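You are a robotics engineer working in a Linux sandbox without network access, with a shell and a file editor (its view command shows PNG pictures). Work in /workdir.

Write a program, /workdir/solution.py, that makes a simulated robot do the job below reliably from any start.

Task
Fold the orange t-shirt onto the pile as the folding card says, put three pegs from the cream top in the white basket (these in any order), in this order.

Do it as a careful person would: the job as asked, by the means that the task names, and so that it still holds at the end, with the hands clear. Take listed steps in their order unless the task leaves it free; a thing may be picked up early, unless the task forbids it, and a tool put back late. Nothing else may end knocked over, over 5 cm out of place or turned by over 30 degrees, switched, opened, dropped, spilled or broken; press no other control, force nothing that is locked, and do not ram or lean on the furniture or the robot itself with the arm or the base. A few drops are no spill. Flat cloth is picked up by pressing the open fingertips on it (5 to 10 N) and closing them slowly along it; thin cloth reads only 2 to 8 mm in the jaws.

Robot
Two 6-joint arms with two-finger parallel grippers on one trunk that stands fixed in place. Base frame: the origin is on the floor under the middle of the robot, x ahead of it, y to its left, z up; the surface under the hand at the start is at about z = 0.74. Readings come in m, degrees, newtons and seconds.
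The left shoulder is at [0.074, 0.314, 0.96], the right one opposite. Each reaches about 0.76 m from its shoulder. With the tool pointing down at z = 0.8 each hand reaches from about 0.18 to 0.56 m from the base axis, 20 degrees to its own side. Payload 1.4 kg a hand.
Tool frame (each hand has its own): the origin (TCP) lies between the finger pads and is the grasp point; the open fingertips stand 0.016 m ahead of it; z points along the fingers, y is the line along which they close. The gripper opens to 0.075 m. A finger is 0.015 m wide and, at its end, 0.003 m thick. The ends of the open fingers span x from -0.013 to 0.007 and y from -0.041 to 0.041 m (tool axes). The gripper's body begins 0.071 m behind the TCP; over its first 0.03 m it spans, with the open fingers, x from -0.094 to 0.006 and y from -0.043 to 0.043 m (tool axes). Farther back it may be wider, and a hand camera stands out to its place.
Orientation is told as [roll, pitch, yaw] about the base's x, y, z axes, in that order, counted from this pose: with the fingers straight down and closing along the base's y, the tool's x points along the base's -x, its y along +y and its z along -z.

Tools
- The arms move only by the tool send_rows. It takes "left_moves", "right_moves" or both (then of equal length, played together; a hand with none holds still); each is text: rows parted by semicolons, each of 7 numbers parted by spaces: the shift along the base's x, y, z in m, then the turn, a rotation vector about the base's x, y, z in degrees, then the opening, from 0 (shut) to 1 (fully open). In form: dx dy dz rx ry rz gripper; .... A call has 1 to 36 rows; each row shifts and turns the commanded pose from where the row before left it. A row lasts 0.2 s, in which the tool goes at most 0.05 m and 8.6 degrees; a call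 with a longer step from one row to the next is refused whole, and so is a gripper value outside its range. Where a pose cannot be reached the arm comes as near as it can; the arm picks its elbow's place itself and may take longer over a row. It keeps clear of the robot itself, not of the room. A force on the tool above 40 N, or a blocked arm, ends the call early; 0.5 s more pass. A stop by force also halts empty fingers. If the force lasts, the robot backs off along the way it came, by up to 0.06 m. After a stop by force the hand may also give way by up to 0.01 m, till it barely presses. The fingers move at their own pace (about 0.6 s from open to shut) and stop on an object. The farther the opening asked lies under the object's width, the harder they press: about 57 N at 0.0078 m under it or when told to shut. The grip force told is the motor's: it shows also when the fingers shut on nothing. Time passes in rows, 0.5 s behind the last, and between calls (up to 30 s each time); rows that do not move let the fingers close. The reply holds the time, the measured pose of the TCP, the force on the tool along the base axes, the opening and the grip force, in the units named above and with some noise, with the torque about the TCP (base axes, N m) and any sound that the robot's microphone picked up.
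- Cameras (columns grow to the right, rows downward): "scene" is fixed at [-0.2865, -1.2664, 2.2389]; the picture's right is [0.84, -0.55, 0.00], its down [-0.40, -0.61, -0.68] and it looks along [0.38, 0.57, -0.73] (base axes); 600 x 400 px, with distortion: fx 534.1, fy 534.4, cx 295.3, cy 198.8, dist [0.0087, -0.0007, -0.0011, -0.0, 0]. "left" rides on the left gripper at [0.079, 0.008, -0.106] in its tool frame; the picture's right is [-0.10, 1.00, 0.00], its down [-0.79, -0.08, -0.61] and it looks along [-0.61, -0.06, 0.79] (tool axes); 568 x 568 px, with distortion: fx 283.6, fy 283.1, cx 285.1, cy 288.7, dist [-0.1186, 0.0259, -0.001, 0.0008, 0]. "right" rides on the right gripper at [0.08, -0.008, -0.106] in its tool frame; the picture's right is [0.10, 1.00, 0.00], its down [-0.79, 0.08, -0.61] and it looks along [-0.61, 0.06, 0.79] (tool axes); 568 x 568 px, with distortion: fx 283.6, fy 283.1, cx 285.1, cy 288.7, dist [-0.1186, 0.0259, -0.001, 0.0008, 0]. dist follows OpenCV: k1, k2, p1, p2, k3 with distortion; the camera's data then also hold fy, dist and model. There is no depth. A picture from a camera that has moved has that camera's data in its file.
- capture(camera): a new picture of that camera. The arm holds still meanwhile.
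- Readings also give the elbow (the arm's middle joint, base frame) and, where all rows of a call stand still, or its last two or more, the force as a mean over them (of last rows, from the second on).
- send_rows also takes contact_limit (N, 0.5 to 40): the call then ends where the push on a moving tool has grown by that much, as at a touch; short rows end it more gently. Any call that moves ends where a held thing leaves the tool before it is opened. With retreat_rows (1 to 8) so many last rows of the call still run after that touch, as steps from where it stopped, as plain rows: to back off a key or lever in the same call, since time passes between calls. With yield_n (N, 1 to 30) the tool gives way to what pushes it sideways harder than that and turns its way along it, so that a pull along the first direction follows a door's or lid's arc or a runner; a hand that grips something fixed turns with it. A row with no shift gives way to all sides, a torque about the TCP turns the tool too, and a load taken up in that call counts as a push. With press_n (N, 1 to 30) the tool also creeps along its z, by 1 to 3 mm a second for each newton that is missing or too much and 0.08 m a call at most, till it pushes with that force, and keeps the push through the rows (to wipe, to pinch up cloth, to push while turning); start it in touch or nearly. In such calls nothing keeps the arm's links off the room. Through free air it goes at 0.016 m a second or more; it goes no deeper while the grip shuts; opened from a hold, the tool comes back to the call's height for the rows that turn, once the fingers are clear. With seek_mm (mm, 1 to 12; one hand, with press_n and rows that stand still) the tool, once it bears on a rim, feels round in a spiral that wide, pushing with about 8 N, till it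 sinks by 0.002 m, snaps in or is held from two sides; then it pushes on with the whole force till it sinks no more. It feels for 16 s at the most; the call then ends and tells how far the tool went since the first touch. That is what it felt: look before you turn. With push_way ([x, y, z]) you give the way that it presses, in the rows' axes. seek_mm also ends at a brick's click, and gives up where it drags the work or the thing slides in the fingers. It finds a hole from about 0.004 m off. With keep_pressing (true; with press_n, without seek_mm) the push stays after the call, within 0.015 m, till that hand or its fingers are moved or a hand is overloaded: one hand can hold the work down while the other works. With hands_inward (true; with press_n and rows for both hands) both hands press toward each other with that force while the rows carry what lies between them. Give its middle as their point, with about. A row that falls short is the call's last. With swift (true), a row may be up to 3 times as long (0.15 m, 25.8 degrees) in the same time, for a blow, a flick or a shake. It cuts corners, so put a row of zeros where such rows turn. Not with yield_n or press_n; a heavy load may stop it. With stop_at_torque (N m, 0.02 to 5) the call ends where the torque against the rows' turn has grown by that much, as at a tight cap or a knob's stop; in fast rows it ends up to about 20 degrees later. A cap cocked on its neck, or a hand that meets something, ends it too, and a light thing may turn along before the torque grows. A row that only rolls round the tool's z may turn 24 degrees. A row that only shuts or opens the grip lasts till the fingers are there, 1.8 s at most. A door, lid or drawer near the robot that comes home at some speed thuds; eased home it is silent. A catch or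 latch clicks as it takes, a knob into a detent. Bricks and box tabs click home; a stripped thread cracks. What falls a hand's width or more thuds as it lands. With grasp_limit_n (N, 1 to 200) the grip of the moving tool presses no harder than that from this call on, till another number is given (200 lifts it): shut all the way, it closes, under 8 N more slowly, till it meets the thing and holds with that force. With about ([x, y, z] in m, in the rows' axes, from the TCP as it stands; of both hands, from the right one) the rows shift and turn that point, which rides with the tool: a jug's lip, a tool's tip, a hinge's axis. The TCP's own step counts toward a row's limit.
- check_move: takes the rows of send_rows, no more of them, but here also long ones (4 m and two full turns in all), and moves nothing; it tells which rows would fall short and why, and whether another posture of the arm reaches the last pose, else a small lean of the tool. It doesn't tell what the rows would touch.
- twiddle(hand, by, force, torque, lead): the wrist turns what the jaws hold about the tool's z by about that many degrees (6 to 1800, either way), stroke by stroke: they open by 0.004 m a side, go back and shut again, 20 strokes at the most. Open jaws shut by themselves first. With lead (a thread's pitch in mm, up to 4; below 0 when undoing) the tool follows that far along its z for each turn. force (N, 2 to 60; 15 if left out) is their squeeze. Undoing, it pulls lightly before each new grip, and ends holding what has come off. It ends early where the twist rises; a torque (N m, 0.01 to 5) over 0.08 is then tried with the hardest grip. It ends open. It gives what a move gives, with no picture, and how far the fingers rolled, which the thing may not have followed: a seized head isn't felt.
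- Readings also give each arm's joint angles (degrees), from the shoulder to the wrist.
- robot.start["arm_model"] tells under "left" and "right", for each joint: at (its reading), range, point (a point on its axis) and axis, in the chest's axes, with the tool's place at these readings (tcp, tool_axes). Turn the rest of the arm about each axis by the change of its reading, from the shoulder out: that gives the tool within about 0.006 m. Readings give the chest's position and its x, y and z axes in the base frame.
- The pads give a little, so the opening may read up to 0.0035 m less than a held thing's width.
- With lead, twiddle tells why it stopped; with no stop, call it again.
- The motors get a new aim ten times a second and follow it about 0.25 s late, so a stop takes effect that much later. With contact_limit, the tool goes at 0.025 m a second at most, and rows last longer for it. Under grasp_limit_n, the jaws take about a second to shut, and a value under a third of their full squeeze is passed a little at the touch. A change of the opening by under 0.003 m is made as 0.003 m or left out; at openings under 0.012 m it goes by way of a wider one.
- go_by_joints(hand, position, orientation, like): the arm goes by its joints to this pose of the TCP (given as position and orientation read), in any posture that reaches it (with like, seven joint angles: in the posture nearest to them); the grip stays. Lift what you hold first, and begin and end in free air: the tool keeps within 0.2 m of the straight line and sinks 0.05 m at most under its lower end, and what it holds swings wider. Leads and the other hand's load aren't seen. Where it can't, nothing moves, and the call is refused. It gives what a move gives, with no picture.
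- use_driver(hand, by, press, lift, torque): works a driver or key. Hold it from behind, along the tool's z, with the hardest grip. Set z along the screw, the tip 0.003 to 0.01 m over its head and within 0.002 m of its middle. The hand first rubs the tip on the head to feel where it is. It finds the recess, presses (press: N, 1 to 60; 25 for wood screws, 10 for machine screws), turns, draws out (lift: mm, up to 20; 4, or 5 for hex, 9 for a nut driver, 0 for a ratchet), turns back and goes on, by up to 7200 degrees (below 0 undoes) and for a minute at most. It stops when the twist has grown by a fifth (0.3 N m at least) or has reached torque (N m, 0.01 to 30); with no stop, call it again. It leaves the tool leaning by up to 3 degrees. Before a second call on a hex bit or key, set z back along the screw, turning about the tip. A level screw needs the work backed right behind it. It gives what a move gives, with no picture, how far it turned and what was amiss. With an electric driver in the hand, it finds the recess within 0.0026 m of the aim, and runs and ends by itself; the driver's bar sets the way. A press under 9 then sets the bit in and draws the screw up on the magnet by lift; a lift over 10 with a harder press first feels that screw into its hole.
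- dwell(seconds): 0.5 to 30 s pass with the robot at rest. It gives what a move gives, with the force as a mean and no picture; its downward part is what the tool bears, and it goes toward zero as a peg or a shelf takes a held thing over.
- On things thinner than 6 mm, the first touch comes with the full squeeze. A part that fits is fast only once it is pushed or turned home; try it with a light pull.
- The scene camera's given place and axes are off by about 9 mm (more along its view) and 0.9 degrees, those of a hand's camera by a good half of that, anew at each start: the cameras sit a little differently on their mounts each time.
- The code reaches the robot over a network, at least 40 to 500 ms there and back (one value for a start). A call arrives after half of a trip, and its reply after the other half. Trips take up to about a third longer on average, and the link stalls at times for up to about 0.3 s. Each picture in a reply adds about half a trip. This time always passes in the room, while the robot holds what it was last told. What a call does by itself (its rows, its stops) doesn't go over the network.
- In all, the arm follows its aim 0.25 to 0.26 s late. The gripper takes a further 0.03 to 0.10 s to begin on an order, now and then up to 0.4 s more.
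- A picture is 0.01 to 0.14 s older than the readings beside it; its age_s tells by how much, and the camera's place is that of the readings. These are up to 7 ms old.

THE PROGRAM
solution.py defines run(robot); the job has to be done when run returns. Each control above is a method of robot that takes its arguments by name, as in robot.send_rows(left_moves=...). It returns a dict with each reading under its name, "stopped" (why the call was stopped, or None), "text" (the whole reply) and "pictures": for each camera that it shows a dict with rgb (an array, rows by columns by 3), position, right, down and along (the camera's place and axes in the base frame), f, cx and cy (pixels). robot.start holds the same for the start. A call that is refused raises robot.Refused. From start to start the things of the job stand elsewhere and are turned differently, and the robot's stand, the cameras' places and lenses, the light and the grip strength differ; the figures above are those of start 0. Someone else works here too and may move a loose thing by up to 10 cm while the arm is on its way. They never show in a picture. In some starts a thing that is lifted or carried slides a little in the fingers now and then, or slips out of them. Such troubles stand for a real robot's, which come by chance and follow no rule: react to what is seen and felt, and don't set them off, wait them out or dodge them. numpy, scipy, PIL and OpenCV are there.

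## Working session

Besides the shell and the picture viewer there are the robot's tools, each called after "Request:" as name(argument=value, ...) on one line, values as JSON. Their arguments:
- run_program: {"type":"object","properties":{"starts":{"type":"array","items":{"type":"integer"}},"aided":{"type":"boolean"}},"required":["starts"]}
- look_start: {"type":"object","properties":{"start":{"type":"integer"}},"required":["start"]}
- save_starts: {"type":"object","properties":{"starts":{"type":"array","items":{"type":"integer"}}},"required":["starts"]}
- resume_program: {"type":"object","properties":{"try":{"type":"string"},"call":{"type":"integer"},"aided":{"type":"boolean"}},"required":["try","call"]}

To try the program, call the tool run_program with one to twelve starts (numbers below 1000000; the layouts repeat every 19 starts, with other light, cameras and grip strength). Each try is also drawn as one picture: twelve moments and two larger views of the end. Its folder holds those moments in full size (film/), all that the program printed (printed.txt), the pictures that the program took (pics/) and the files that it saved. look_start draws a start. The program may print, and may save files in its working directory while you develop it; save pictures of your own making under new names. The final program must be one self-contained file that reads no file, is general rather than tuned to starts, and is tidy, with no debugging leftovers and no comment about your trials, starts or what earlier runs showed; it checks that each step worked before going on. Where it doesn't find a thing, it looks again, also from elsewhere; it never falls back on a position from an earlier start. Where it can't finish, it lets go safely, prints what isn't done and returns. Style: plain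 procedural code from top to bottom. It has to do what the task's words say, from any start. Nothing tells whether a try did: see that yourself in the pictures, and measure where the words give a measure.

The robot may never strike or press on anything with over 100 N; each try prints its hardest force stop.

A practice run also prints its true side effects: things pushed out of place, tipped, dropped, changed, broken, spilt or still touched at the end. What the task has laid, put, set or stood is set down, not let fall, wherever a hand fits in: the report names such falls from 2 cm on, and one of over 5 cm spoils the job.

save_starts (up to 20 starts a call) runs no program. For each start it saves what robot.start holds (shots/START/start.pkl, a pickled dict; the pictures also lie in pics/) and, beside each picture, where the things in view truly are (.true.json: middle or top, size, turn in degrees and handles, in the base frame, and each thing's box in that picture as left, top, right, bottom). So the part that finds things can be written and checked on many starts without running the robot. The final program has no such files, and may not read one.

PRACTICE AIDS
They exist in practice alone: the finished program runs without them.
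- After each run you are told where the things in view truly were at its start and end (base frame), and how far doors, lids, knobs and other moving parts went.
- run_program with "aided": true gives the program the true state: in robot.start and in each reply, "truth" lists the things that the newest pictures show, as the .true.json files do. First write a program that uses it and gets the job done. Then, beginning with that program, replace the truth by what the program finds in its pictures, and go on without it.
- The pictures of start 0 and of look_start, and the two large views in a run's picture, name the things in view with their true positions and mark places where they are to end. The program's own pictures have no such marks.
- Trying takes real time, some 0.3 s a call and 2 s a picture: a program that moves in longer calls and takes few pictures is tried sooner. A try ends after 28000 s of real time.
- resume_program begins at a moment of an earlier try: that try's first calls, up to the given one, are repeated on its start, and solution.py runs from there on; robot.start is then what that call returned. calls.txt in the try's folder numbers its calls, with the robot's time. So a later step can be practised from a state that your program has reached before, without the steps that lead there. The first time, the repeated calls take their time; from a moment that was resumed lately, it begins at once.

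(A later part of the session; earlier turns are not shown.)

```bash
cd /workdir && cat core.py
```

```text
import cv2
import numpy as np
from scipy.spatial.transform import Rotation

HANDS = ("left", "right")
SIDE = {"left": 1.0, "right": -1.0}
TABLE = 0.74
CLOTH = TABLE + 0.002
TIP = 0.016
FULL_OPEN = 0.075
FAST = 0.04
DOWN = np.diag([-1.0, 1.0, -1.0])
UP = np.array([0.0, 0.0, 1.0])
JOINTS = [0, 1, 3, 4, 5, 6]
WRIST_SAG = 0.021
SQUARE_ARM = np.radians([0, 0, 90, 90, 90, 0])
STIFFNESS = np.array([80.0, 80.0, 80.0, 10.0, 10.0, 10.0])
FRICTION = np.radians([0.2, 0.85, 0.6, 0.7, 0.4, 0.8])

# Four corners of the gripper's body and its camera, in the tool's axes, and where each meets the robot's platform.
HAND_CORNERS = np.array([[0, 0.055, -0.071], [0, -0.055, -0.071], [-0.094, 0.055, -0.071], [-0.094, -0.055, -0.071],
                         [0.079, 0, -0.106]])
PLATFORM_FRONT = np.array([0.172, 0.172, 0.172, 0.172, 0.192])
PLATFORM_TOP = np.array([0.93, 0.93, 0.93, 0.93, 0.885])

# Half the outline of the flat t-shirt: u from the hem to the collar, v from its middle line.
HALF_OUTLINE = np.array([[0.0, 0.1665], [0.261, 0.1651], [0.2446, 0.2013], [0.3407, 0.2561], [0.3974, 0.1521],
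                         [0.4312, 0.066], [0.4423, 0.0527], [0.4308, 0.032], [0.4266, 0.0]])
OUTLINE = np.vstack([HALF_OUTLINE, (HALF_OUTLINE * [1, -1])[-2::-1]])


class Trouble(Exception):
    """A step could not be done."""


# ---------------------------------------------------------------- geometry

def turn(vector):
    return cv2.Rodrigues(np.asarray(vector, float))[0]


def turn_vector(matrix):
    return Rotation.from_matrix(matrix).as_rotvec()


def unit(vector):
    return np.asarray(vector, float) / max(np.linalg.norm(vector), 1e-9)


def heading(angle):
    return np.array([np.cos(angle), np.sin(angle)])


def bearing(vector):
    return np.arctan2(vector[1], vector[0])


def wrap(angle, period=2 * np.pi):
    return (angle + period / 2) % period - period / 2


def at(xy, z):
    return np.array([xy[0], xy[1], z])


def to_world(frame, points):
    """frame is (x, y, angle) on the table."""
    c, s = heading(frame[2])
    return np.asarray(points, float) @ np.array([[c, s], [-s, c]]) + frame[:2]


def to_frame(frame, points):
    c, s = heading(frame[2])
    return (np.asarray(points, float)[..., :2] - frame[:2]) @ np.array([[c, -s], [s, c]])


def tool_axes(yaw, lean=0.0, roll=0.0):
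    """Fingers down, turned by yaw, their tips swung ahead by lean and to the left by roll."""
    return turn([0, 0, yaw]) @ turn([roll, 0, 0]) @ turn([0, -lean, 0]) @ DOWN


# ---------------------------------------------------------------- the arms

def forward(arm, q):
    """TCP, tool axes, and the joints' points and axes at the joint angles q."""
    axes, shift, points, directions = np.eye(3), np.zeros(3), [], []
    for point, axis, angle in zip(arm["points"], arm["axes"], q - arm["at"]):
        points.append(axes @ point + shift)
        directions.append(axes @ axis)
        axes = axes @ turn(axis * angle)
        shift = points[-1] - axes @ point
    return axes @ arm["tcp"] + shift, axes @ arm["tool"], np.array(points), np.array(directions)


def true_forward(arm, q):
    """As forward, from the joints' readings, with the calibrated offsets, the wrist's sag and the arm's true stand."""
    q = q + arm["offsets"]
    q[3] -= WRIST_SAG * np.sin(np.sum((q - SQUARE_ARM)[1:4]))
    tcp, tool, points, directions = forward(arm, q)
    tilt, foot = turn(arm["stand"][:3]), arm["points"][0]
    shift = foot - tilt @ foot + arm["stand"][3:]
    return tilt @ tcp + shift, tilt @ tool, points @ tilt.T + shift, directions @ tilt.T


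def inverse(arm, tip, axes):
    """Joint readings that truly put the fingertips there, and how much room they leave (below 0: out of reach)."""
    tcp, tool, points, directions = arm["square"]
    untilt = turn(-arm["stand"][:3])
    tip, axes = points[0] + untilt @ (tip - arm["stand"][3:] - points[0]), untilt @ axes
    wrist0 = at(points[5], points[4][2])
    wrist = tip - TIP * axes[:, 2] - axes @ tool.T @ (tcp - wrist0)
    swing = bearing(wrist - points[0])
    m = turn([0, 0, -swing]) @ axes @ tool.T
    pitch, side, roll = np.arctan2(m[0, 2], m[2, 2]), -np.arcsin(np.clip(m[1, 2], -1, 1)), np.arctan2(m[1, 0], m[1, 1])
    link = points[3][2] - wrist0[2]
    out = np.linalg.norm((wrist - points[0])[:2]) + link * np.sin(pitch) - (points[1][0] - points[0][0])
    rise = wrist[2] + link * np.cos(pitch) - points[1][2]
    upper, fore = points[2] - points[1], points[3] - points[2]
    a, b, span = np.linalg.norm(upper), np.linalg.norm(fore), np.hypot(out, rise)
    bend = np.arccos(np.clip((span ** 2 - a * a - b * b) / (2 * a * b), -1, 1))
    shoulder = np.arctan2(out, rise) - np.arctan2(b * np.sin(bend), a + b * np.cos(bend))
    elbow = bend - np.arctan2(fore[0], fore[2])
    change = np.array([swing * directions[0][2], shoulder, elbow, pitch + WRIST_SAG * np.sin(pitch) - shoulder - elbow,
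                       side * directions[4][0], roll * directions[5][2]])
    q = SQUARE_ARM + change - arm["offsets"]
    room = min(np.min(q - arm["range"][:, 0]), np.min(arm["range"][:, 1] - q), 2.8 * (a + b - span))
    return q, room


def make_arm(start, hand):
    model, chest = start["arm_model"][hand], np.array(start["chest position"])
    arm = {"at": np.radians(model["at"])[JOINTS], "range": np.radians(model["range"])[JOINTS],
           "points": np.array(model["point"])[JOINTS] + chest,
           "axes": np.array([unit(model["axis"][j]) for j in JOINTS]), "tcp": np.array(model["tcp"]) + chest,
           "tool": Rotation.from_matrix(np.array(model["tool_axes"]).T).as_matrix(),
           "offsets": np.zeros(6), "mount": np.zeros(6), "stand": np.zeros(6),
           "grip": min(1.0, start[hand + "_width"] / FULL_OPEN)}
    arm["square"] = forward(arm, SQUARE_ARM)
    arm["base"] = arm["points"][0][:2]
    take_reading(arm, start, hand)
    return arm


def take_reading(arm, reply, hand):
    """Makes the measured pose the commanded one."""
    arm.update(command=read_pose(reply, hand), aim=read_joints(reply, hand), drag=np.zeros(6), trim=np.zeros(3))


def read_pose(reply, hand):
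    axes = Rotation.from_euler("xyz", reply[hand + "_orientation"], degrees=True).as_matrix() @ DOWN
    return np.array(reply[hand + "_position"]), axes


def read_joints(reply, hand):
    return np.radians(reply[hand + "_joint angles"])[JOINTS]


def true_pose(job, hand):
    """Where the fingertips and the tool's axes truly are."""
    tcp, axes = true_forward(job[hand], read_joints(job["reply"], hand))[:2]
    return tcp + TIP * axes[:, 2], axes


def body_gap(job, hand, tip, axes):
    """How far the gripper and its camera stay in front of the robot's own platform."""
    tcp, tool = forward(job[hand], inverse(job[hand], tip, axes)[0])[:2]
    points = tcp + HAND_CORNERS @ tool.T
    return np.min(np.maximum(points[:, 0] - PLATFORM_FRONT, points[:, 2] - PLATFORM_TOP))


def reaches(job, hand, tip, axes, margin=0.04):
    return inverse(job[hand], tip, axes)[1] > margin and body_gap(job, hand, tip, axes) > 0


def command_for(arm, tip, axes, push=0.0):
    """The next pose to command so that the fingertips get there and press down with this force.

    It allows for the joints' springiness and for the friction that holds each joint back.
    """
    q = inverse(arm, tip + arm["trim"], axes)[0]
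    tcp, tool, pivots, directions = forward(arm, q)
    q = q - push * np.cross(directions, tcp + TIP * tool[:, 2] - pivots)[:, 2] / STIFFNESS
    arm["drag"], arm["aim"] = np.clip(arm["drag"] + 4 * (q - arm["aim"]), -FRICTION, FRICTION), q
    return forward(arm, q + arm["drag"])[:2]


def row_text(rows):
    return "; ".join(" ".join(f"{value:.5f}" for value in row) for row in rows)


def play(job, paths, **options):
    """Sends a row for each (fingertips, axes, opening[, push]) of each hand's path; tells whether all were run."""
    commands = {hand: [job[hand]["command"] + (job[hand]["grip"],)]
                + [command_for(job[hand], tip, axes, *push) + (grip,) for tip, axes, grip, *push in path]
                for hand, path in paths.items()}
    rows = {hand: [] for hand in paths}
    for i in range(len(next(iter(paths.values())))):
        steps = {hand: np.r_[c[i + 1][0] - c[i][0], np.degrees(turn_vector(c[i + 1][1] @ c[i][1].T))]
                 for hand, c in commands.items()}
        parts = int(max(max(np.linalg.norm(s[:3]) / 0.049, np.linalg.norm(s[3:]) / 8.5) for s in steps.values())) + 1
        for hand, step in steps.items():
            grips = np.linspace(commands[hand][i][2], commands[hand][i + 1][2], parts + 1)[1:]
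            rows[hand] += [np.r_[step / parts, np.clip(grip, 0, 1)] for grip in grips]
    whole = True
    for first in range(0, len(next(iter(rows.values()))), 36):
        reply = job["robot"].send_rows(**{hand + "_moves": row_text(rows[hand][first:first + 36]) for hand in rows},
                                       **options)
        job["reply"] = reply
        whole = not reply["stopped"] and "approached as far" not in reply["text"]
        if not whole:
            break
    for hand, path in paths.items():
        arm = job[hand]
        arm["command"], arm["grip"], arm["goal"] = commands[hand][-1][:2], path[-1][2], path[-1][:2]
        if not whole:
            take_reading(arm, reply, hand)
            arm["goal"] = true_pose(job, hand)
    return whole


def carry(job, paths):
    """As play, but goes on from where a passing stop has left the hands."""
    for _ in range(3):
        if play(job, paths):
            return True
        gaps = sum(np.linalg.norm([pose[0] - job[hand]["goal"][0] for pose in path], axis=1) for hand, path in paths.items())
        paths = {hand: path[int(gaps.argmin()):] for hand, path in paths.items()}
    return False


def shortfall(job, hand):
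    return job[hand]["goal"][0] - true_pose(job, hand)[0]


def trim(job, hands, weights=1.0):
    """Adds to the coming commands what the soft joints have fallen short of the goal."""
    for hand in hands:
        job[hand]["trim"] = job[hand]["trim"] + np.clip(shortfall(job, hand) * weights, -0.015, 0.015)


def between(first, second, share):
    return (first[0] + share * (second[0] - first[0]),
            turn(share * turn_vector(second[1] @ first[1].T)) @ first[1], first[2] + share * (second[2] - first[2]))


def lay_out(job, legs):
    """legs is a list of (speed in m a row, {hand: (fingertips, axes, opening)}); None keeps what was before."""
    hands = [hand for hand in HANDS if any(hand in goals for _, goals in legs)]
    now = {hand: job[hand]["goal"] + (job[hand]["grip"],) for hand in hands}
    paths = {hand: [] for hand in hands}
    for speed, goals in legs:
        then = {hand: tuple(old if new is None else new for old, new in zip(now[hand], goals.get(hand, now[hand])))
                for hand in hands}
        count = 1 + int(max(max(np.linalg.norm(then[hand][0] - now[hand][0]) / speed,
                                np.linalg.norm(turn_vector(then[hand][1] @ now[hand][1].T)) / 0.125) for hand in hands))
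        for hand in hands:
            paths[hand] += [between(now[hand], then[hand], (i + 1) / count) for i in range(count)]
        now = then
    return paths


def move(job, *legs):
    paths = lay_out(job, legs)
    for hand in paths:
        job[hand]["trim"] = np.zeros(3)
    return carry(job, paths)


# ---------------------------------------------------------------- the cameras

def as_view(job, name, picture):
    view = dict(picture, name=name)
    view["given"] = (np.array(picture["position"], float),
                     Rotation.from_matrix(np.array([picture["right"], picture["down"], picture["along"]]).T).as_matrix())
    if name in HANDS:
        tcp, axes = read_pose(job["reply"], name)
        view["q"] = read_joints(job["reply"], name)
        view["on_tool"] = (axes.T @ (view["given"][0] - tcp), axes.T @ view["given"][1])
    view["wobble"] = np.zeros(3)
    place_camera(job, view)
    return view


def place_camera(job, view):
    """Sets the view's true place and axes from the calibration."""
    if view["name"] in HANDS:
        arm = job[view["name"]]
        tcp, tool, points, directions = true_forward(arm, view["q"])
        view["place"] = tcp + tool @ (view["on_tool"][0] + arm["mount"][3:])
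        view["axes"] = turn(view["wobble"]) @ tool @ turn(arm["mount"][:3]) @ view["on_tool"][1]
        view["chain"] = (tool, points, directions)
    else:
        view["place"] = view["given"][0] + job["scene_mount"][3:]
        view["axes"] = turn(job["scene_mount"][:3]) @ view["given"][1]


def look(job, name):
    return as_view(job, name, job["robot"].capture(camera=name)["pictures"][name])


def project(view, points):
    local = (np.asarray(points, float) - view["place"]) @ view["axes"]
    depth = np.maximum(local[..., 2], 1e-3)
    x, y = local[..., 0] / depth, local[..., 1] / depth
    k1, k2, p1, p2, k3 = view.get("dist", np.zeros(5))
    r2 = np.minimum(x * x + y * y, 4.0)
    radial = 1 + r2 * (k1 + r2 * (k2 + r2 * k3))
    pixels = np.stack([view["f"] * (x * radial + 2 * p1 * x * y + p2 * (r2 + 2 * x * x)) + view["cx"],
                       view.get("fy", view["f"]) * (y * radial + p1 * (r2 + 2 * y * y) + 2 * p2 * x * y) + view["cy"]], -1)
    pixels[(local[..., 2] < 0.01) | (r2 >= 4.0)] = -1000
    return pixels


def sight_lines(view, pixels):
    """Directions of these pixels in the camera's own axes."""
    matrix = np.array([[view["f"], 0, view["cx"]], [0, view.get("fy", view["f"]), view["cy"]], [0, 0, 1]])
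    flat = cv2.undistortPointsIter(np.asarray(pixels, float).reshape(-1, 1, 2), matrix,
                                   np.array(view.get("dist", np.zeros(5)), float), None, None, (3, 20, 1e-6))[:, 0]
    return np.c_[flat, np.ones(len(flat))]


def on_level(view, lines, z):
    rays = lines @ view["axes"].T
    return view["place"] + rays * ((z - view["place"][2]) / np.minimum(rays[:, 2], -0.02))[:, None]


def grid(frame, u_range, v_range, cell):
    u, v = np.meshgrid(np.arange(*u_range, cell), np.arange(*v_range, cell), indexing="ij")
    return to_world(frame, np.stack([u, v], -1))


def sample(view, image, points, z):
    """What the image shows at these table points, taken to lie at the height z; 0 outside the picture."""
    pixels = project(view, np.dstack([points, np.full(points.shape[:2], z)])).astype(np.float32)
    return cv2.remap(image, pixels[..., 0], pixels[..., 1], cv2.INTER_LINEAR)


def smooth(view):
    if "smooth" not in view:
        view["smooth"] = cv2.GaussianBlur(view["rgb"].astype(np.float32), (0, 0), 0.7)
    return view["smooth"]


def orange_mask(view):
    r, g, b = np.moveaxis(smooth(view), -1, 0)
    mask = (r - b > 0.40 * (r + b + 12)) & (g > 0.45 * r) & (g < 0.95 * r) & (r > 45)
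    return cv2.morphologyEx(mask.astype(np.uint8), cv2.MORPH_OPEN, np.ones((3, 3), np.uint8))


def bare_mask(view):
    """Light, nearly grey pixels: the table top and the like, but not the robot's dark parts."""
    r, g, b = np.moveaxis(smooth(view), -1, 0)
    return ((np.abs(r - b) < 0.3 * (r + b)) & (g > 0.55 * np.percentile(g[::4, ::4], 85))).astype(np.uint8)


def orange_edges(view, step=3):
    """Sight lines to the places where orange cloth borders on the light table, and to points just outside them."""
    mask, image = orange_mask(view), smooth(view)
    contours = [c[::step, 0] for c in cv2.findContours(mask, cv2.RETR_LIST, cv2.CHAIN_APPROX_NONE)[0] if len(c) > 40]
    pixels = np.vstack(contours + [np.zeros((0, 2), int)])
    pixels = pixels[np.all((pixels > 6) & (pixels < np.array(mask.shape[::-1]) - 7), axis=1)]
    if len(pixels) == 0:
        return np.zeros((0, 3)), np.zeros((0, 3))
    soft = cv2.GaussianBlur(mask.astype(np.float32), (0, 0), 1.5)
    outward = -np.stack([cv2.Sobel(soft, cv2.CV_32F, *d)[pixels[:, 1], pixels[:, 0]] for d in ((1, 0), (0, 1))], 1)
    outward /= np.linalg.norm(outward, axis=1)[:, None] + 1e-9
    across = (pixels[:, None] + outward[:, None] * np.arange(-4, 5.1, 0.5)[None, :, None]).astype(np.float32)
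    profile = cv2.remap(image, across[..., 0], across[..., 1], cv2.INTER_LINEAR)
    inside, outside = profile[:, :2].mean(1), profile[:, -2:].mean(1)
    clear = (outside[:, 1] > 0.75 * inside[:, 1]) & (outside[:, 2] > inside[:, 2] + 25)
    blue = (profile[..., 2] - inside[:, 2:]) / np.maximum(outside[:, 2:] - inside[:, 2:], 1)
    edge = pixels + outward * (0.5 * np.clip(1 - blue, 0, 1).sum(1) - 4.25)[:, None]
    along = outward[:, ::-1] * [1, -1]
    return sight_lines(view, edge)[clear], sight_lines(view, edge + along)[clear]


def edges_on_table(view, low=CLOTH, high=CLOTH):
    """The cloth's edge as points with their outward normals: low where it faces the camera, else high."""
    if "edges" not in view:
        view["edges"] = orange_edges(view)
    points, beside = (on_level(view, lines, low) for lines in view["edges"])
    along = (beside - points)[:, :2]
    normals = along[:, ::-1] * [1, -1] / (np.linalg.norm(along, axis=1)[:, None] + 1e-9)
    facing = (normals * (view["place"] - points)[:, :2]).sum(1) > 0
    return on_level(view, view["edges"][0], np.where(facing, low, high)), normals


def match_outline(frame, outline, points, normals, used=None):
    """For each edge point: its distance outside the nearest side that faces its way, that side's normal, and the gap."""
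    corners = to_world(frame, outline)
    sides = np.roll(corners, -1, 0) - corners
    lengths = np.linalg.norm(sides, axis=1)
    facing = sides[:, ::-1] * [-1, 1] / lengths[:, None]
    offset = points[:, None, :2] - corners
    share = np.clip((offset * sides).sum(-1) / lengths ** 2, 0, 1)
    gap = np.linalg.norm(offset - share[..., None] * sides, axis=-1) + (normals @ facing.T < 0.75)
    if used is not None:
        gap[:, ~used] += 1
    side, each = gap.argmin(1), np.arange(len(points))
    return (offset[each, side] * facing[side]).sum(1), facing[side], gap[each, side]


def rectangle(length, width):
    return np.array([[-1, 1], [1, 1], [1, -1], [-1, -1]]) * [length / 2, width / 2]


def find_orange(views, outline, angles, z, apart_from=None):
    """The frame in which this outline covers most orange and has most bare table around it, and how well it does."""
    cell, origin = 0.008, np.array([-0.1, -1.1, 0.0])
    points = grid(origin, (0, 1.3), (0, 2.1), cell)
    votes = sum(sample(view, orange_mask(view).astype(np.float32) - bare_mask(view), points, z) for view in views)
    votes = np.clip(votes, -1, 1)
    if apart_from is not None:
        cv2.fillPoly(votes, [np.round((apart_from - origin[:2])[:, ::-1] / cell).astype(np.int32)], -1.0)
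    middle, best = (outline.min(0) + outline.max(0)) / 2, (-np.inf, None)
    for angle in angles:
        shape = np.zeros((85, 85), np.float32)
        corners = to_world(np.array([0, 0, angle]), outline - middle) / cell + 42
        cv2.fillPoly(shape, [np.round(corners[:, ::-1]).astype(np.int32)], 1.0)
        rim = cv2.dilate(shape, np.ones((7, 7), np.uint8)) - shape
        score = cv2.matchTemplate(votes, shape - rim, cv2.TM_CCORR) / (shape.sum() + rim.sum())
        i, j = np.unravel_index(score.argmax(), score.shape)
        if score[i, j] > best[0]:
            centre = origin[:2] + (np.array([i, j]) + 42) * cell
            best = (score[i, j], np.r_[centre - middle[0] * heading(angle), angle])
    return best[1], best[0]


def calibrate(job, views, shirt, touches=()):
    """Fits the shirt's frame, the joints' offsets and the cameras' mounts so that all views show the shirt's outline,
    and so that the fingertips lie on it at the touches (hand, joint readings).

    Returns the frame and, for each view, how many edge points agree with it.
    """
    arm_spread = np.r_[np.radians([0.8, 1.2, 1.6, 2.8, 2.3, 1.8]), [0.006] * 3, [0.003] * 3,
                       0.009, 0.007, 0.0001, 0.006, 0.005, 0.004]
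    spread = np.r_[0.05, 0.05, 0.1, [0.016] * 3, [0.012] * 3, arm_spread, arm_spread, [0.003] * 3 * len(views)]
    first = {"left": 9, "right": 27}
    x = np.concatenate([np.zeros(3), job["scene_mount"]] + [job[hand][key] for hand in HANDS for key in ("offsets", "mount", "stand")]
                       + [view["wobble"] for view in views])
    for scale in (40, 40, 30, 30, 20, 20, 14, 10, 7, 5, 3.5, 2.5, 2, 1.5, 1.5):
        normal, pull, agreeing = np.diag(spread ** -2.0), -x / spread ** 2, []
        frame = shirt + x[:3]
        for k, view in enumerate(views):
            place_camera(job, view)
            points, normals = edges_on_table(view)
            error, facing, gap = match_outline(frame, OUTLINE, points, normals)
            rays = points - view["place"]
            distance = np.linalg.norm(rays, axis=1)
            pixel = distance ** 2 / -rays[:, 2] / view["f"]
            push = np.c_[facing, -(facing * rays[:, :2]).sum(1) / rays[:, 2]]
            slope = np.zeros((len(points), len(x)))
            lever = points[:, :2] - frame[:2]
            slope[:, :3] = -np.c_[facing, lever[:, 0] * facing[:, 1] - lever[:, 1] * facing[:, 0]]
            swing = np.cross(rays, push)
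            if view["name"] in HANDS:
                tool, pivots, directions = view["chain"]
                by_joint = (np.cross(points[:, None] - pivots, push[:, None]) * directions).sum(-1)
                i = first[view["name"]]
                slope[:, i:i + 18] = np.c_[by_joint, swing @ tool, push @ tool, np.cross(points - pivots[0], push), push]
                slope[:, 45 + 3 * k:48 + 3 * k] = swing
            else:
                slope[:, 3:9] = np.c_[swing, push]
            near = pixel * (scale if view["name"] in HANDS else max(0.3 * scale, 1.0))
            weight = (distance < 2.5) / (1 + (gap / near) ** 2) ** 2 / (2 * pixel + 1.5 * near) ** 2
            normal += slope.T @ (slope * weight[:, None])
            pull -= slope.T @ (error * weight)
            agreeing.append(int((gap < near).sum()))
        for hand, q in touches:
            tcp, tool, pivots, directions = true_forward(job[hand], q)
            tip, slope = tcp + TIP * tool[:, 2], np.zeros(len(x))
            slope[first[hand]:first[hand] + 18] = np.r_[np.cross(directions, tip - pivots)[:, 2], np.zeros(6),
                                                        np.cross(tip - pivots[0], UP), UP]
            normal += np.outer(slope, slope) / 0.0005 ** 2
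            pull -= slope * (tip[2] - CLOTH) / 0.0005 ** 2
        x += np.linalg.solve(normal, pull)
        job["scene_mount"] = x[3:9].copy()
        for hand, i in first.items():
            job[hand]["offsets"], job[hand]["mount"], job[hand]["stand"] = x[i:i + 18].reshape(3, 6).copy()
        for k, view in enumerate(views):
            view["wobble"] = x[45 + 3 * k:48 + 3 * k].copy()
    for view in views:
        place_camera(job, view)
    for hand in HANDS:
        job[hand]["goal"] = true_pose(job, hand)
    return shirt + x[:3], agreeing


def within_reach(job, hand, tip, axes, most_lean=0.6):
    """The pose leaned away from the arm's base as far as needed, and shifted if that is not enough."""
    outward = at(unit(tip[:2] - job[hand]["base"]), 0)
    for back in (0, 0.01, 0.02, 0.03, 0.045, 0.06, 0.08, 0.11, 0.15, 0.2, 0.3):
        for lean in np.arange(0, most_lean + 1e-6, 0.02):
            place, leaned = tip - back * outward, turn(lean * np.cross(outward, UP)) @ axes
            if inverse(job[hand], place, leaned)[1] > 0.07:
                while body_gap(job, hand, place, leaned) < 0:
                    place = place + [0.002, 0, 0]
                return place, leaned
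    raise Trouble("a place is out of the arm's reach")


def visit(job, poses, grip=1.0):
    """Takes the hands to (fingertips, yaw, lean) and returns their pictures."""
    move(job, (FAST, {hand: within_reach(job, hand, np.array(tip), tool_axes(yaw, lean)) + (grip,)
                       for hand, (tip, yaw, lean) in poses.items()}), (FAST, {}))
    return [look(job, hand) for hand in poses]


def begin(robot):
    job = {"robot": robot, "reply": robot.start, "scene_mount": np.zeros(6)}
    for hand in HANDS:
        job[hand] = make_arm(robot.start, hand)
        job[hand]["goal"] = true_pose(job, hand)
    job["opening views"] = [as_view(job, hand, robot.start["pictures"][hand]) for hand in HANDS]
    return job
```

```bash
cd /workdir && cat consts.py cloth.py
```

```text
SHOULDERS = 0.4312
MIDDLE = np.array([0.22, 0.0])
HALF_WIDTH = 0.092
STRIP = np.array([[0.0, 0.092], [0.421, 0.092], [0.4312, 0.066], [0.4423, 0.0527], [0.4308, 0.032], [0.4266, 0.0],
                  [0.4308, -0.032], [0.4423, -0.0527], [0.4312, -0.066], [0.421, -0.092], [0.0, -0.092]])
PACKET = np.array([[0, 0.094], [0.22, 0.094], [0.22, -0.094], [0, -0.094]])
PACKET_MIDDLE = np.array([0.10, 0.0])
PILE = np.array([[-0.1145, 0.0945], [0.1145, 0.0945], [0.1145, -0.0945], [-0.1145, -0.0945]])
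PILE_TOP = TABLE + 0.042
STRIP_HEIGHTS = (TABLE + 0.004, TABLE + 0.006)
PACKET_HEIGHTS = (TABLE + 0.007, TABLE + 0.016)
PILE_HEIGHTS = (TABLE + 0.010, TABLE + 0.032)
PINCH = 0.036
PINCH_FORCE = 8.0
SLIDE_FORCE = 4.5
SHOULDER_GRIP = np.array([0.014, 0.068])
TRAIL = 0.093
VAR = {}


# ---------------------------------------------------------------- handling cloth

def level_pinch(job, hand, xy, yaw, end):
    """Tool axes that close along a level line across yaw, leaning about that line as little as the reach allows.

    The wrist has to keep this yaw as far as the place end. Returns the lean and the axes, or None.
    """
    out, out_at_end = bearing(xy - job[hand]["base"]), bearing(end - job[hand]["base"])
    ways = [way for way in sorted((yaw, yaw + np.pi), key=lambda angle: abs(wrap(angle - out)))
            if abs(wrap(way - out_at_end)) < 1.85]
    for lean in np.arange(0, 0.73, 0.04):
        for way in ways:
            axes = tool_axes(way, lean * np.sign(np.cos(way - out)))
            if reaches(job, hand, at(xy, CLOTH), axes, 0.07) and reaches(job, hand, at(xy, CLOTH + 0.04), axes):
                return lean, axes
    return None


def lift_off(job, hands, height=0.04, grip=None):
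    move(job, (0.03, {hand: within_reach(job, hand, job[hand]["goal"][0] + height * UP, job[hand]["goal"][1]) + (grip,)
                      for hand in hands}))


def touch_down(job, places, force, floor=CLOTH, clearance=0.04):
    """Presses the fingertips down; places gives each hand (middle between the fingers, axes, opening in m)."""
    move(job, (FAST, {hand: within_reach(job, hand, at(xy, floor + clearance), axes) + (opening / FULL_OPEN,)
                      for hand, (xy, axes, opening) in places.items()}),
         (0.018, {hand: (at(xy, floor + 0.012), axes, None) for hand, (xy, axes, _) in places.items()}))
    say("above", *miss(job, places))
    trim(job, places)
    play(job, {hand: [(at(xy, floor + z), axes, opening / FULL_OPEN, share * force)
                      for z, share in ((0.005, 0), (0, 0.15), (0, 0.55), (0, 1))]
               for hand, (xy, axes, opening) in places.items()})
    say("down", *miss(job, places))


def set_grips(job, grips):
    """Moves only the fingers, through these openings for each hand."""
    job["reply"] = job["robot"].send_rows(**{hand + "_moves": row_text([[0, 0, 0, 0, 0, 0, grip] for grip in steps])
                                             for hand, steps in grips.items()}, **VAR.get("options", {}))
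    for hand, steps in grips.items():
        job[hand]["grip"] = steps[-1]


def squeeze(job, hands):
    """Shuts the pressing fingers slowly."""
    if VAR["close"] == "steps":
        set_grips(job, {hand: job[hand]["grip"] * np.array([0.75, 0.5, 0.28, 0]) for hand in hands})
    elif VAR["close"] == "limit":
        VAR["options"] = dict(grasp_limit_n=50)
        set_grips(job, {hand: [0.0] for hand in hands})
    else:
        play(job, {hand: [job[hand]["goal"] + (grip, PINCH_FORCE + 0.2 * i)
                          for i, grip in enumerate(np.linspace(job[hand]["grip"], 0.17, 7)[1:], 1)] for hand in hands})
        set_grips(job, {hand: [0.0] for hand in hands})


def pinch(job, hands, grasp, least=0.0012, floor=CLOTH, clearance=0.04):
    """Pinches up cloth till each hand's jaws read at least so wide; grasp(hand, attempt) gives a place to press."""
    places, empty = {}, list(hands)
    for attempt in range(3):
        places.update({hand: grasp(hand, attempt) for hand in empty})
        touch_down(job, {hand: places[hand] for hand in empty}, PINCH_FORCE, floor, clearance)
        squeeze(job, empty)
        say("pinched", [job["reply"][hand + "_width"] for hand in empty], *miss(job, empty))
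        empty = [hand for hand in empty if job["reply"][hand + "_width"] < least]
        if not empty:
            return places
        play(job, {hand: [job[hand]["goal"] + (share * places[hand][2] / FULL_OPEN, 2.0) for share in (0.4, 0.8, 1.2)]
                   for hand in empty})
        lift_off(job, empty, clearance)
    raise Trouble("the fingers do not get hold of the cloth")


def let_go(job, hands, onward, opening=0.3):
    """Opens the fingers a little and strokes the cloth that they held out flat."""
    if min(job["reply"][hand + "_width"] for hand in hands) < 0.0007:
        raise Trouble("the cloth has slipped out of the fingers")
    here = {hand: job[hand]["goal"] for hand in hands}
    steps = ((0.001, 0.001), (0.003, 0.001), (0.005, 0.001), (0.015, 0.002), (0.028, 0.005), (0.04, 0.015), (0.04, 0.04))
    carry(job, {hand: [within_reach(job, hand, here[hand][0] + at(d * onward, z), here[hand][1], 0.4) + (opening,)
                       for d, z in steps] for hand in hands})


def frame_at(middle, angle, own_middle=MIDDLE):
    return np.r_[middle - own_middle[0] * heading(angle), angle]


def frames_between(first, last, own_middle=MIDDLE, lead=lambda share: share):
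    """Frames that take the cloth's middle from one to the other while it turns evenly."""
    swing = wrap(last[2] - first[2])
    a, b = to_world(first, own_middle), to_world(last, own_middle)
    count = int(np.linalg.norm(b - a) / 0.02 + abs(swing) / 0.12) + 2
    return [frame_at(a + lead(share) * (b - a), first[2] + share * swing, own_middle) for share in np.linspace(0, 1, count)]


def slide(job, holds, frames, floor=CLOTH + 0.001, opening=0.008, clearance=0.04):
    """Presses on the cloth and slides it through the frames; holds gives each hand its spot, first yaw and lean."""
    def place(hand, frame, spot):
        _, yaw, lean = holds[hand]
        axes = turn([-SIDE[hand] * lean, 0, 0]) @ tool_axes(yaw + frame[2] - frames[0][2])
        return within_reach(job, hand, at(to_world(frame, spot), floor), axes, 0.8)

    first = {hand: place(hand, frames[0], holds[hand][0]) for hand in holds}
    touch_down(job, {hand: (tip[:2], axes, opening) for hand, (tip, axes) in first.items()}, SLIDE_FORCE, floor, clearance)
    paths = {hand: [place(hand, frame, to_frame(frames[0], first[hand][0])) + (opening / FULL_OPEN, SLIDE_FORCE)
                    for frame in frames[1:]] for hand in holds}
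    carry(job, paths)
    say("slid", *miss(job, holds))
    if max(np.linalg.norm(shortfall(job, hand)[:2]) for hand in holds) > 0.006:
        trim(job, holds, np.array([1, 1, 0]))
        play(job, {hand: path[-1:] for hand, path in paths.items()})
        say("slid", *miss(job, holds))
    for hand in holds:
        job[hand]["goal"] = true_pose(job, hand)
    lift_off(job, holds, clearance)


# ---------------------------------------------------------------- measuring cloth

def track(views, frame, outline, sides=None, heights=(CLOTH, CLOTH)):
    """Fits the frame so that the views show these sides of the outline; also returns how many edge points agree."""
    seen = []
    for view in views:
        points, normals = edges_on_table(view, *heights)
        rays = points - view["place"]
        seen.append((points, normals, rays, (rays ** 2).sum(1) / -rays[:, 2] / view["f"]))
    prior = np.r_[0.04, 0.04, 0.15, [0.004] * 3 * len(views)] ** -2.0
    x = np.zeros(len(prior))
    for near in (0.04, 0.03, 0.02, 0.02, 0.012, 0.008, 0.005, 0.003, 0.002):
        normal, pull, agreeing = np.diag(prior), -x * prior, 0
        for k, (points, normals, rays, pixel) in enumerate(seen):
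            error, facing, gap = match_outline(frame + x[:3], outline, points, normals, sides)
            lever = points[:, :2] - frame[:2] - x[:2]
            slope = np.zeros((len(points), len(x)))
            slope[:, :3] = -np.c_[facing, lever[:, 0] * facing[:, 1] - lever[:, 1] * facing[:, 0]]
            slope[:, 3 + 3 * k:6 + 3 * k] = np.cross(rays, np.c_[facing, -(facing * rays[:, :2]).sum(1) / rays[:, 2]])
            error = error + slope[:, 3:] @ x[3:]
            weight = 1 / (1 + (gap / (near + 2 * pixel)) ** 2) ** 2 / (4 * pixel + 1.5 * near) ** 2
            normal += slope.T @ (slope * weight[:, None])
            pull -= slope.T @ (error * weight)
            agreeing += int((gap < near + 2 * pixel).sum())
        x += np.linalg.solve(normal, pull)
    return frame + x[:3], agreeing


def overview(job, xy):
    """Pictures of this place from both hands."""
    views = visit(job, {hand: ([max(xy[0] - 0.03, 0.26), xy[1] + SIDE[hand] * 0.13, 0.96], 0.0, 0.04) for hand in HANDS})
    keep(*views)
    return views


def look_at(job, hand, xy, yaw=None, height=0.34):
    """A picture that shows this place clear of the fingers, from about so high over the table."""
    yaw = bearing(xy - job[hand]["base"]) if yaw is None else yaw
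    for lean in np.arange(0, 1.2, 0.04):
        high = height * min(1.0, 1.25 - 0.8 * lean)
        axes = tool_axes(yaw, lean)
        tip = at(xy - high * np.tan(min(lean + 0.22, 1.0)) * heading(yaw), TABLE + high) + axes @ [-0.08, 0, 0.106 + TIP]
        if reaches(job, hand, tip, axes, 0.08):
            break
    tip, axes = within_reach(job, hand, at(tip, max(tip[2], TABLE + 0.1)), axes)
    move(job, (FAST, {hand: (tip, axes, 1.0)}), (FAST, {}))
    view = look(job, hand)
    keep(view)
    return view


def clip_outline(outline, side, limit):
    """The outline with what lies beyond v = side * limit folded away."""
    points = []
    for a, b in zip(outline, np.roll(outline, -1, 0)):
        da, db = side * a[1] - limit, side * b[1] - limit
        if da <= 0:
            points.append(a)
        if da * db < 0:
            points.append(a + (b - a) * da / (da - db))
    return np.array(points)


def sides_within(outline, side, limit):
    return np.minimum(side * outline[:, 1], side * np.roll(outline, -1, 0)[:, 1]) < limit - 1e-6


def fold_line(views, frame, side, length=0.42, heights=STRIP_HEIGHTS):
    """How far from the frame's middle line the folded edge on this side lies, as a function of u."""
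    found = []
    for view in views:
        points, normals = edges_on_table(view, *heights)
        uv = to_frame(frame, points) * [1, side]
        found.append(uv[(side * normals @ heading(frame[2] + np.pi / 2) > 0.85) & (uv[:, 0] > 0.02)
                        & (uv[:, 0] < length - 0.02) & (np.abs(uv[:, 1] - HALF_WIDTH) < 0.045)])
    u, v = np.vstack(found).T
    if len(u) < 15:
        raise Trouble("a folded edge is not to be seen")
    line = np.array([0.0, np.median(v)])
    for near in (0.03, 0.015, 0.008, 0.005):
        line = np.polyfit(u, v, 1, w=1 / (1 + ((v - np.polyval(line, u)) / near) ** 2))
    return np.poly1d(line)


def filled(outline):
    """Points all over a shape, no more than about 3 cm apart."""
    rim = np.vstack([np.linspace(a, b, int(np.linalg.norm(b - a) / 0.03) + 2)[:-1]
                     for a, b in zip(outline, np.roll(outline, -1, 0))])
    middle = rim.mean(0)
    return np.vstack([middle + share * (rim - middle) for share in (1.0, 0.8, 0.55, 0.3)])


def clearance(things, points):
    """The least distance from these points to the things, each a frame with its half length and half width."""
    gaps = [np.abs(to_frame(frame, points)) - half for frame, half in things]
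    return min([np.min(np.linalg.norm(np.maximum(gap, 0), axis=1) + np.minimum(gap.max(1), 0)) for gap in gaps] + [1.0])


def crowding(job, things, points):
    """0 where these points lie on the table and well off the things, and growing quickly where they do not."""
    return 30 * (max(0.0, 0.02 - clearance(things, points)) + max(0.0, job["edge"] + 0.005 - points[:, 0].min()))


def strain(job, poses):
    """How far the hands have to lean and fall short for these poses."""
    worst = 0.0
    for hand, (tip, axes) in poses.items():
        try:
            place, leaned = within_reach(job, hand, tip, axes, 0.7)
        except Trouble:
            return np.inf
        worst = max(worst, np.linalg.norm(turn_vector(leaned @ axes.T)) + 40 * np.linalg.norm(place - tip))
    return worst
```

```bash
cd /workdir && cat fold.py half.py
```

```text
# ---------------------------------------------------------------- finding the shirt and the pile

def survey(job):
    """Finds the flat shirt and calibrates arms and cameras on it."""
    views = visit(job, {"left": ([0.30, 0.12, 1.02], -0.4, 0.25), "right": ([0.30, -0.27, 1.02], 0.3, 0.25)})
    shirt, seen = find_orange(views, OUTLINE, np.radians(np.arange(0, 360, 5)), CLOTH)
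    shirt, agreeing = calibrate(job, views, shirt)
    x, y = to_world(shirt, [0.23, 0.0])
    for dx, dy, z, yaw, lean in ((-0.10, 0.36, 0.98, 1.2, 0.2), (0.0, 0.2, 0.87, 1.0, 0.2), (-0.13, 0.15, 0.86, 0.0, 0.0),
                                 (-0.12, 0.16, 0.93, -0.5, 0.0)):
        views += visit(job, {hand: ([x + dx, y + SIDE[hand] * dy, z], -SIDE[hand] * yaw, lean) for hand in HANDS})
        if len(views) == 4:
            views.append(look(job, "scene"))
    shirt, agreeing = calibrate(job, views, shirt)
    spots = {hand: within_reach(job, hand, at([x - 0.08, y + SIDE[hand] * 0.12], CLOTH), tool_axes(0.0)) for hand in HANDS}
    touch_down(job, {hand: (tip[:2], axes, 0.0) for hand, (tip, axes) in spots.items()}, 8.0)
    for _ in range(3):
        light = [hand for hand in HANDS if job["reply"][hand + "_force"][2] < 6.5]
        if light:
            play(job, {hand: [(job[hand]["goal"][0] - 0.008 * UP, job[hand]["goal"][1], 0.0, 8.0)] for hand in light})
    shirt, agreeing = calibrate(job, views, shirt, [(hand, read_joints(job["reply"], hand)) for hand in HANDS])
    say("calibrated", seen, agreeing, [true_pose(job, hand)[0] for hand in HANDS])
    lift_off(job, HANDS, 0.12)
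    return shirt, views


def look_around(job):
    """Pictures of the table to the left and to the right of the shirt."""
    y = to_world(job["first"], MIDDLE)[1]
    sides = {"left": min(y + 0.5, 0.42), "right": y - 0.42}
    views = []
    for x, z, inward in ((0.29, 1.0, 0.04), (0.44, 0.97, -0.04)):
        views += visit(job, {hand: ([x, sides[hand] - SIDE[hand] * inward, z], 0.0, 0.0) for hand in HANDS})
    keep(*views)
    return views


def measure_pile(job, pile):
    views = [look_at(job, "right", pile[:2], pile[2])]
    fitted, agreeing = track(views, pile, PILE, heights=PILE_HEIGHTS)
    say("PILE", fitted, (fitted - pile) * 1000, agreeing, (fitted - true_pile(job)) * 1000)
    return fitted


# ---------------------------------------------------------------- folding the sides in

HEM_GRASP = {"spot": np.array([0.013, 0.1525]), "carried": np.array([0.013, 0.1205]), "inward": np.array([0.0, -1.0]),
             "slants": (0.0, 0.2, -0.2, 0.4, -0.4)}
SLEEVE_GRASP = {"spot": np.array([0.3335, 0.2385]), "carried": np.array([0.334, 0.186]),
                "inward": np.array([-0.7, -0.7]), "slants": (0.28, 0.0, 0.5, -0.26, 0.7, -0.52)}


def flap_parts(shirt):
    """Which hand takes the hem's corner and which the sleeve's tip."""
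    return dict(zip(HANDS, (SLEEVE_GRASP, HEM_GRASP) if np.sin(shirt[2]) > 0 else (HEM_GRASP, SLEEVE_GRASP)))


def flap_grasp(job, shirt, side, hand, attempt):
    """The pinch nearest to the hem's corner or the sleeve's tip that the hand reaches; farther in at each attempt."""
    part, best = flap_parts(shirt)[hand], (np.inf, None)
    end = to_world(shirt, [part["carried"][0], side * (2 * HALF_WIDTH - part["carried"][1] - 0.04)])
    for inset in np.arange(0.012 * attempt, 0.06, 0.004):
        xy = to_world(shirt, (part["spot"] + inset * part["inward"]) * [1, side])
        for slant in part["slants"]:
            cost = 40 * inset + 0.7 * abs(slant - part["slants"][0])
            found = level_pinch(job, hand, xy, shirt[2] - side * slant, end) if cost < best[0] else None
            if found and cost + found[0] < best[0]:
                best = (cost + found[0], (xy, found[1], PINCH))
                note = (hand, inset, slant, "lean", round(np.degrees(found[0])), "yaw", round(np.degrees(bearing(found[1][:, 1])) - 90))  # dev
    if best[1] is None:
        raise Trouble("a side of the shirt is out of reach")
    say("grasp", *note)
    return best[1]


def fold_flap(job, shirt, side):
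    """Folds this side of the shirt, with its sleeve, over onto the back."""
    flip, parts = np.array([1, side]), flap_parts(shirt)
    places = pinch(job, HANDS, lambda hand, attempt: flap_grasp(job, shirt, side, hand, attempt))
    paths = {hand: [] for hand in HANDS}
    for hand, part in parts.items():
        start = to_frame(shirt, true_pose(job, hand)[0]) * flip
        held = to_frame(shirt, places[hand][0]) * flip + part["carried"] - part["spot"]
        axis, upright = HALF_WIDTH + 0.010, tool_axes(bearing(places[hand][1][:, 1]) - np.pi / 2)
        for t in np.linspace(0.2, np.pi, 14):
            share = t / np.pi
            r = (start[1] - axis) * (1 - share) + (held[1] - HALF_WIDTH) * share
            uv = np.array([start[0] * (1 - share) + held[0] * share, axis + r * np.cos(t)])
            z = 0.007 + (0.7 * (1 - 0.28 * share) * r + 0.008) * np.sin(t) + 0.015 * (part is SLEEVE_GRASP) * share ** 3
            axes = between((0, places[hand][1], 0), (0, upright, 0), share)[1]
            paths[hand].append(within_reach(job, hand, at(to_world(shirt, uv * flip), CLOTH + z), axes, 0.8) + (0.0,))
    carry(job, paths)
    say("end", *miss(job, HANDS))
    onward = -side * heading(shirt[2] + np.pi / 2)
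    let_go(job, HANDS, onward)
    return shirt - np.r_[0.008 * onward, 0]


def place_for_far_flap(job, shirt, side, shape):
    """A free place for the shirt, as near to the robot as can be, where both hands reach its far side."""
    home, square, best = to_world(shirt, MIDDLE), np.sign(np.sin(shirt[2])) * np.pi / 2, (np.inf, None)
    points = filled(shape)
    for swing in (0.0, 0.12, 0.24, 0.36):
        for y in home[1] + np.arange(-0.04, 0.201, 0.02):
            frame = frame_at([0.0, y], shirt[2] + wrap(square * (1 + swing / (np.pi / 2)) - shirt[2]))
            frame[0] += max(job["edge"] + 0.005, 0.218) - to_world(frame, shape)[:, 0].min()
            far = max(np.linalg.norm(to_world(frame, part["spot"] * [1, -side]) - job[hand]["base"])
                      for hand, part in flap_parts(frame).items())
            cost = (8 * max(far - 0.55, 0.0) + 0.6 * abs(y - home[1]) + 0.5 * swing
                    + max(crowding(job, job["things"], to_world(between, points)) for between in ((frame + shirt) / 2, frame)))
            best = min(best, (cost, frame), key=lambda pair: pair[0])
    say("far flap place", best[0], to_world(best[1], MIDDLE) - home, np.degrees(best[1][2]))
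    return best[1]


def measure_strip(views, shirt):
    """The frame of the shirt with both sides folded in: from the middle of its hem along its middle line."""
    shirt = track(views, shirt, STRIP, heights=STRIP_HEIGHTS)[0]
    left, right = fold_line(views, shirt, 1), fold_line(views, shirt, -1)
    say("WIDTH", (left + right)([0, 0.42]))
    middle = (left - right) / 2
    return np.r_[to_world(shirt, [0, middle(0)]), shirt[2] + np.arctan(middle(1) - middle(0))]


def fold_sides(job, shirt):
    """Folds the near side in, draws the shirt nearer and folds the far side in."""
    side = np.sign(to_frame(shirt, np.zeros(2))[1])
    shirt = fold_flap(job, shirt, side)
    rest = clip_outline(OUTLINE, side, 0.04)
    flat_sides = sides_within(rest, side, 0.04)
    stage("near")
    views = overview(job, to_world(shirt, MIDDLE))
    shirt = track(views, shirt, rest, flat_sides)[0]
    near = fold_line(views, shirt, side)
    say("NEAR", near([0, 0.42]))
    mark(job, "near", shirt=shirt)
    goal = place_for_far_flap(job, shirt, side, clip_outline(OUTLINE, side, HALF_WIDTH))
    spots = {hand: 0.34 if part is SLEEVE_GRASP else 0.05 for hand, part in flap_parts(shirt).items()}
    slide(job, {hand: ([u, side * (near(u) - 0.03)], -SIDE[hand], 0.0) for hand, u in spots.items()}, frames_between(shirt, goal))
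    stage("slid")
    shirt = track(overview(job, to_world(goal, MIDDLE)), goal, rest, flat_sides)[0]
    say("SLID", (shirt - goal) * 1000)
    mark(job, "slid", shirt=shirt)
    shirt = fold_flap(job, shirt, -side)
    stage("far")
    strip = measure_strip(overview(job, to_world(shirt, MIDDLE)), shirt)
    mark(job, "far", shirt=strip)
    return strip


# ---------------------------------------------------------------- folding along the length

def from_other_end(strip):
    """The strip's frame counted from the shoulders instead of the hem, or back again."""
    return np.r_[to_world(strip, [SHOULDERS, 0]), wrap(strip[2] + np.pi)]


def side_by_side(frame, u, z, lean=0.45):
    """Both hands over the strip's edges, leaning away from each other."""
    return {hand: (at(to_world(frame, [u, SIDE[hand] * SHOULDER_GRIP[1]]), z), tool_axes(frame[2] - SIDE[hand] * np.pi / 2, lean))
            for hand in HANDS}


def folding_place(job, first):
    """A free place for the strip, shoulders toward the robot, where both hands reach well."""
    home, best = to_world(first, MIDDLE), (np.inf, None)
    points = filled(STRIP)
    for angle in np.arange(-0.15, 0.46, 0.15) * -np.sign(home[1]):
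        for y in home[1] + np.arange(-0.04, 0.161, 0.04) * -np.sign(home[1]):
            frame = frame_at([0.0, y], angle)
            frame[0] += max(job["edge"] + 0.015 - to_world(frame, STRIP)[:, 0].min(),
                            0.25 - min(tip[0] for tip, _ in side_by_side(frame, SHOULDER_GRIP[0], CLOTH).values()))
            cost = (0.3 * abs(angle) + 0.6 * abs(y - home[1])
                    + max(crowding(job, job["things"], to_world(between, points)) for between in turning(first, frame)[3::3] + [frame]))
            if cost < best[0]:
                cost += max(strain(job, side_by_side(frame, SHOULDER_GRIP[0], CLOTH)), strain(job, side_by_side(frame, 0.33, CLOTH + 0.03)))
                best = min(best, (cost, frame), key=lambda pair: pair[0])
    say("folding place", best[0], best[1], to_world(best[1], MIDDLE) - home)
    return best[1]


def turning(first, last):
    return frames_between(first, last, lead=lambda share: np.sin(share * np.pi / 2))


def steady_yaw(job, hand, spot, first, last):
    """The yaw to begin with so that the wrist has most room to turn with the cloth."""
    return np.mean([bearing(to_world(frame, spot) - job[hand]["base"]) for frame in (first, last)]) - wrap(last[2] - first[2]) / 2


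def turn_strip(job, strip):
    """Slides the strip round till its shoulders are toward the robot; returns its frame, counted from them."""
    first = from_other_end(strip)
    goal = folding_place(job, first)
    near, far = ("right", "left") if np.sin(first[2]) > 0 else ("left", "right")
    holds = {hand: ([u, SIDE[hand] * 0.06], steady_yaw(job, hand, [u, SIDE[hand] * 0.06], first, goal), lean)
             for hand, u, lean in ((near, 0.11, 0.4), (far, 0.34, 0.0))}
    slide(job, holds, turning(first, goal), CLOTH + 0.002)
    stage("turned")
    strip = from_other_end(measure_strip(overview(job, to_world(goal, [0.12, 0])), from_other_end(goal)))
    say("TURNED", (strip - goal) * 1000)
    return strip


def shoulder_grasp(job, strip, hand, attempt):
    for lean in np.arange(0.45, 0.78, 0.04):
        tip, axes = side_by_side(strip, SHOULDER_GRIP[0] + 0.01 * attempt, CLOTH, lean)[hand]
        if inverse(job[hand], tip, axes)[1] > 0.07:
            break
    return within_reach(job, hand, tip, axes)[0][:2], axes, PINCH


def half_fold(job, strip):
    """Lifts the shoulders, which draws the hem nearer, and lays them over the hem; returns the packet's frame."""
    pinch(job, HANDS, lambda hand, attempt: shoulder_grasp(job, strip, hand, attempt))
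    first = np.mean([to_frame(strip, true_pose(job, hand)[0])[0] for hand in HANDS])
    landing = SHOULDERS - VAR["pull"] - 0.022
    way = [(first, z) for z in np.linspace(0.012, VAR["h"], 9)]
    for share in np.linspace(0, 1, 15)[1:]:
        way.append((first + share * (landing - first), 0.017 + (VAR["h"] - 0.017) * (1 - share ** VAR["power"])))
    paths = {hand: [within_reach(job, hand, *side_by_side(strip, u, CLOTH + z)[hand], 0.7) + (0.0,) for u, z in way]
             for hand in HANDS}
    carry(job, {hand: path[:9] for hand, path in paths.items()})  # dev
    snap(job, "up", "left")
    paths = {hand: path[9:] for hand, path in paths.items()}  # dev
    carry(job, paths)
    say("half end", *miss(job, HANDS))
    let_go(job, HANDS, heading(strip[2]))
    return np.r_[to_world(strip, [landing - 0.168, 0]), strip[2]]
```

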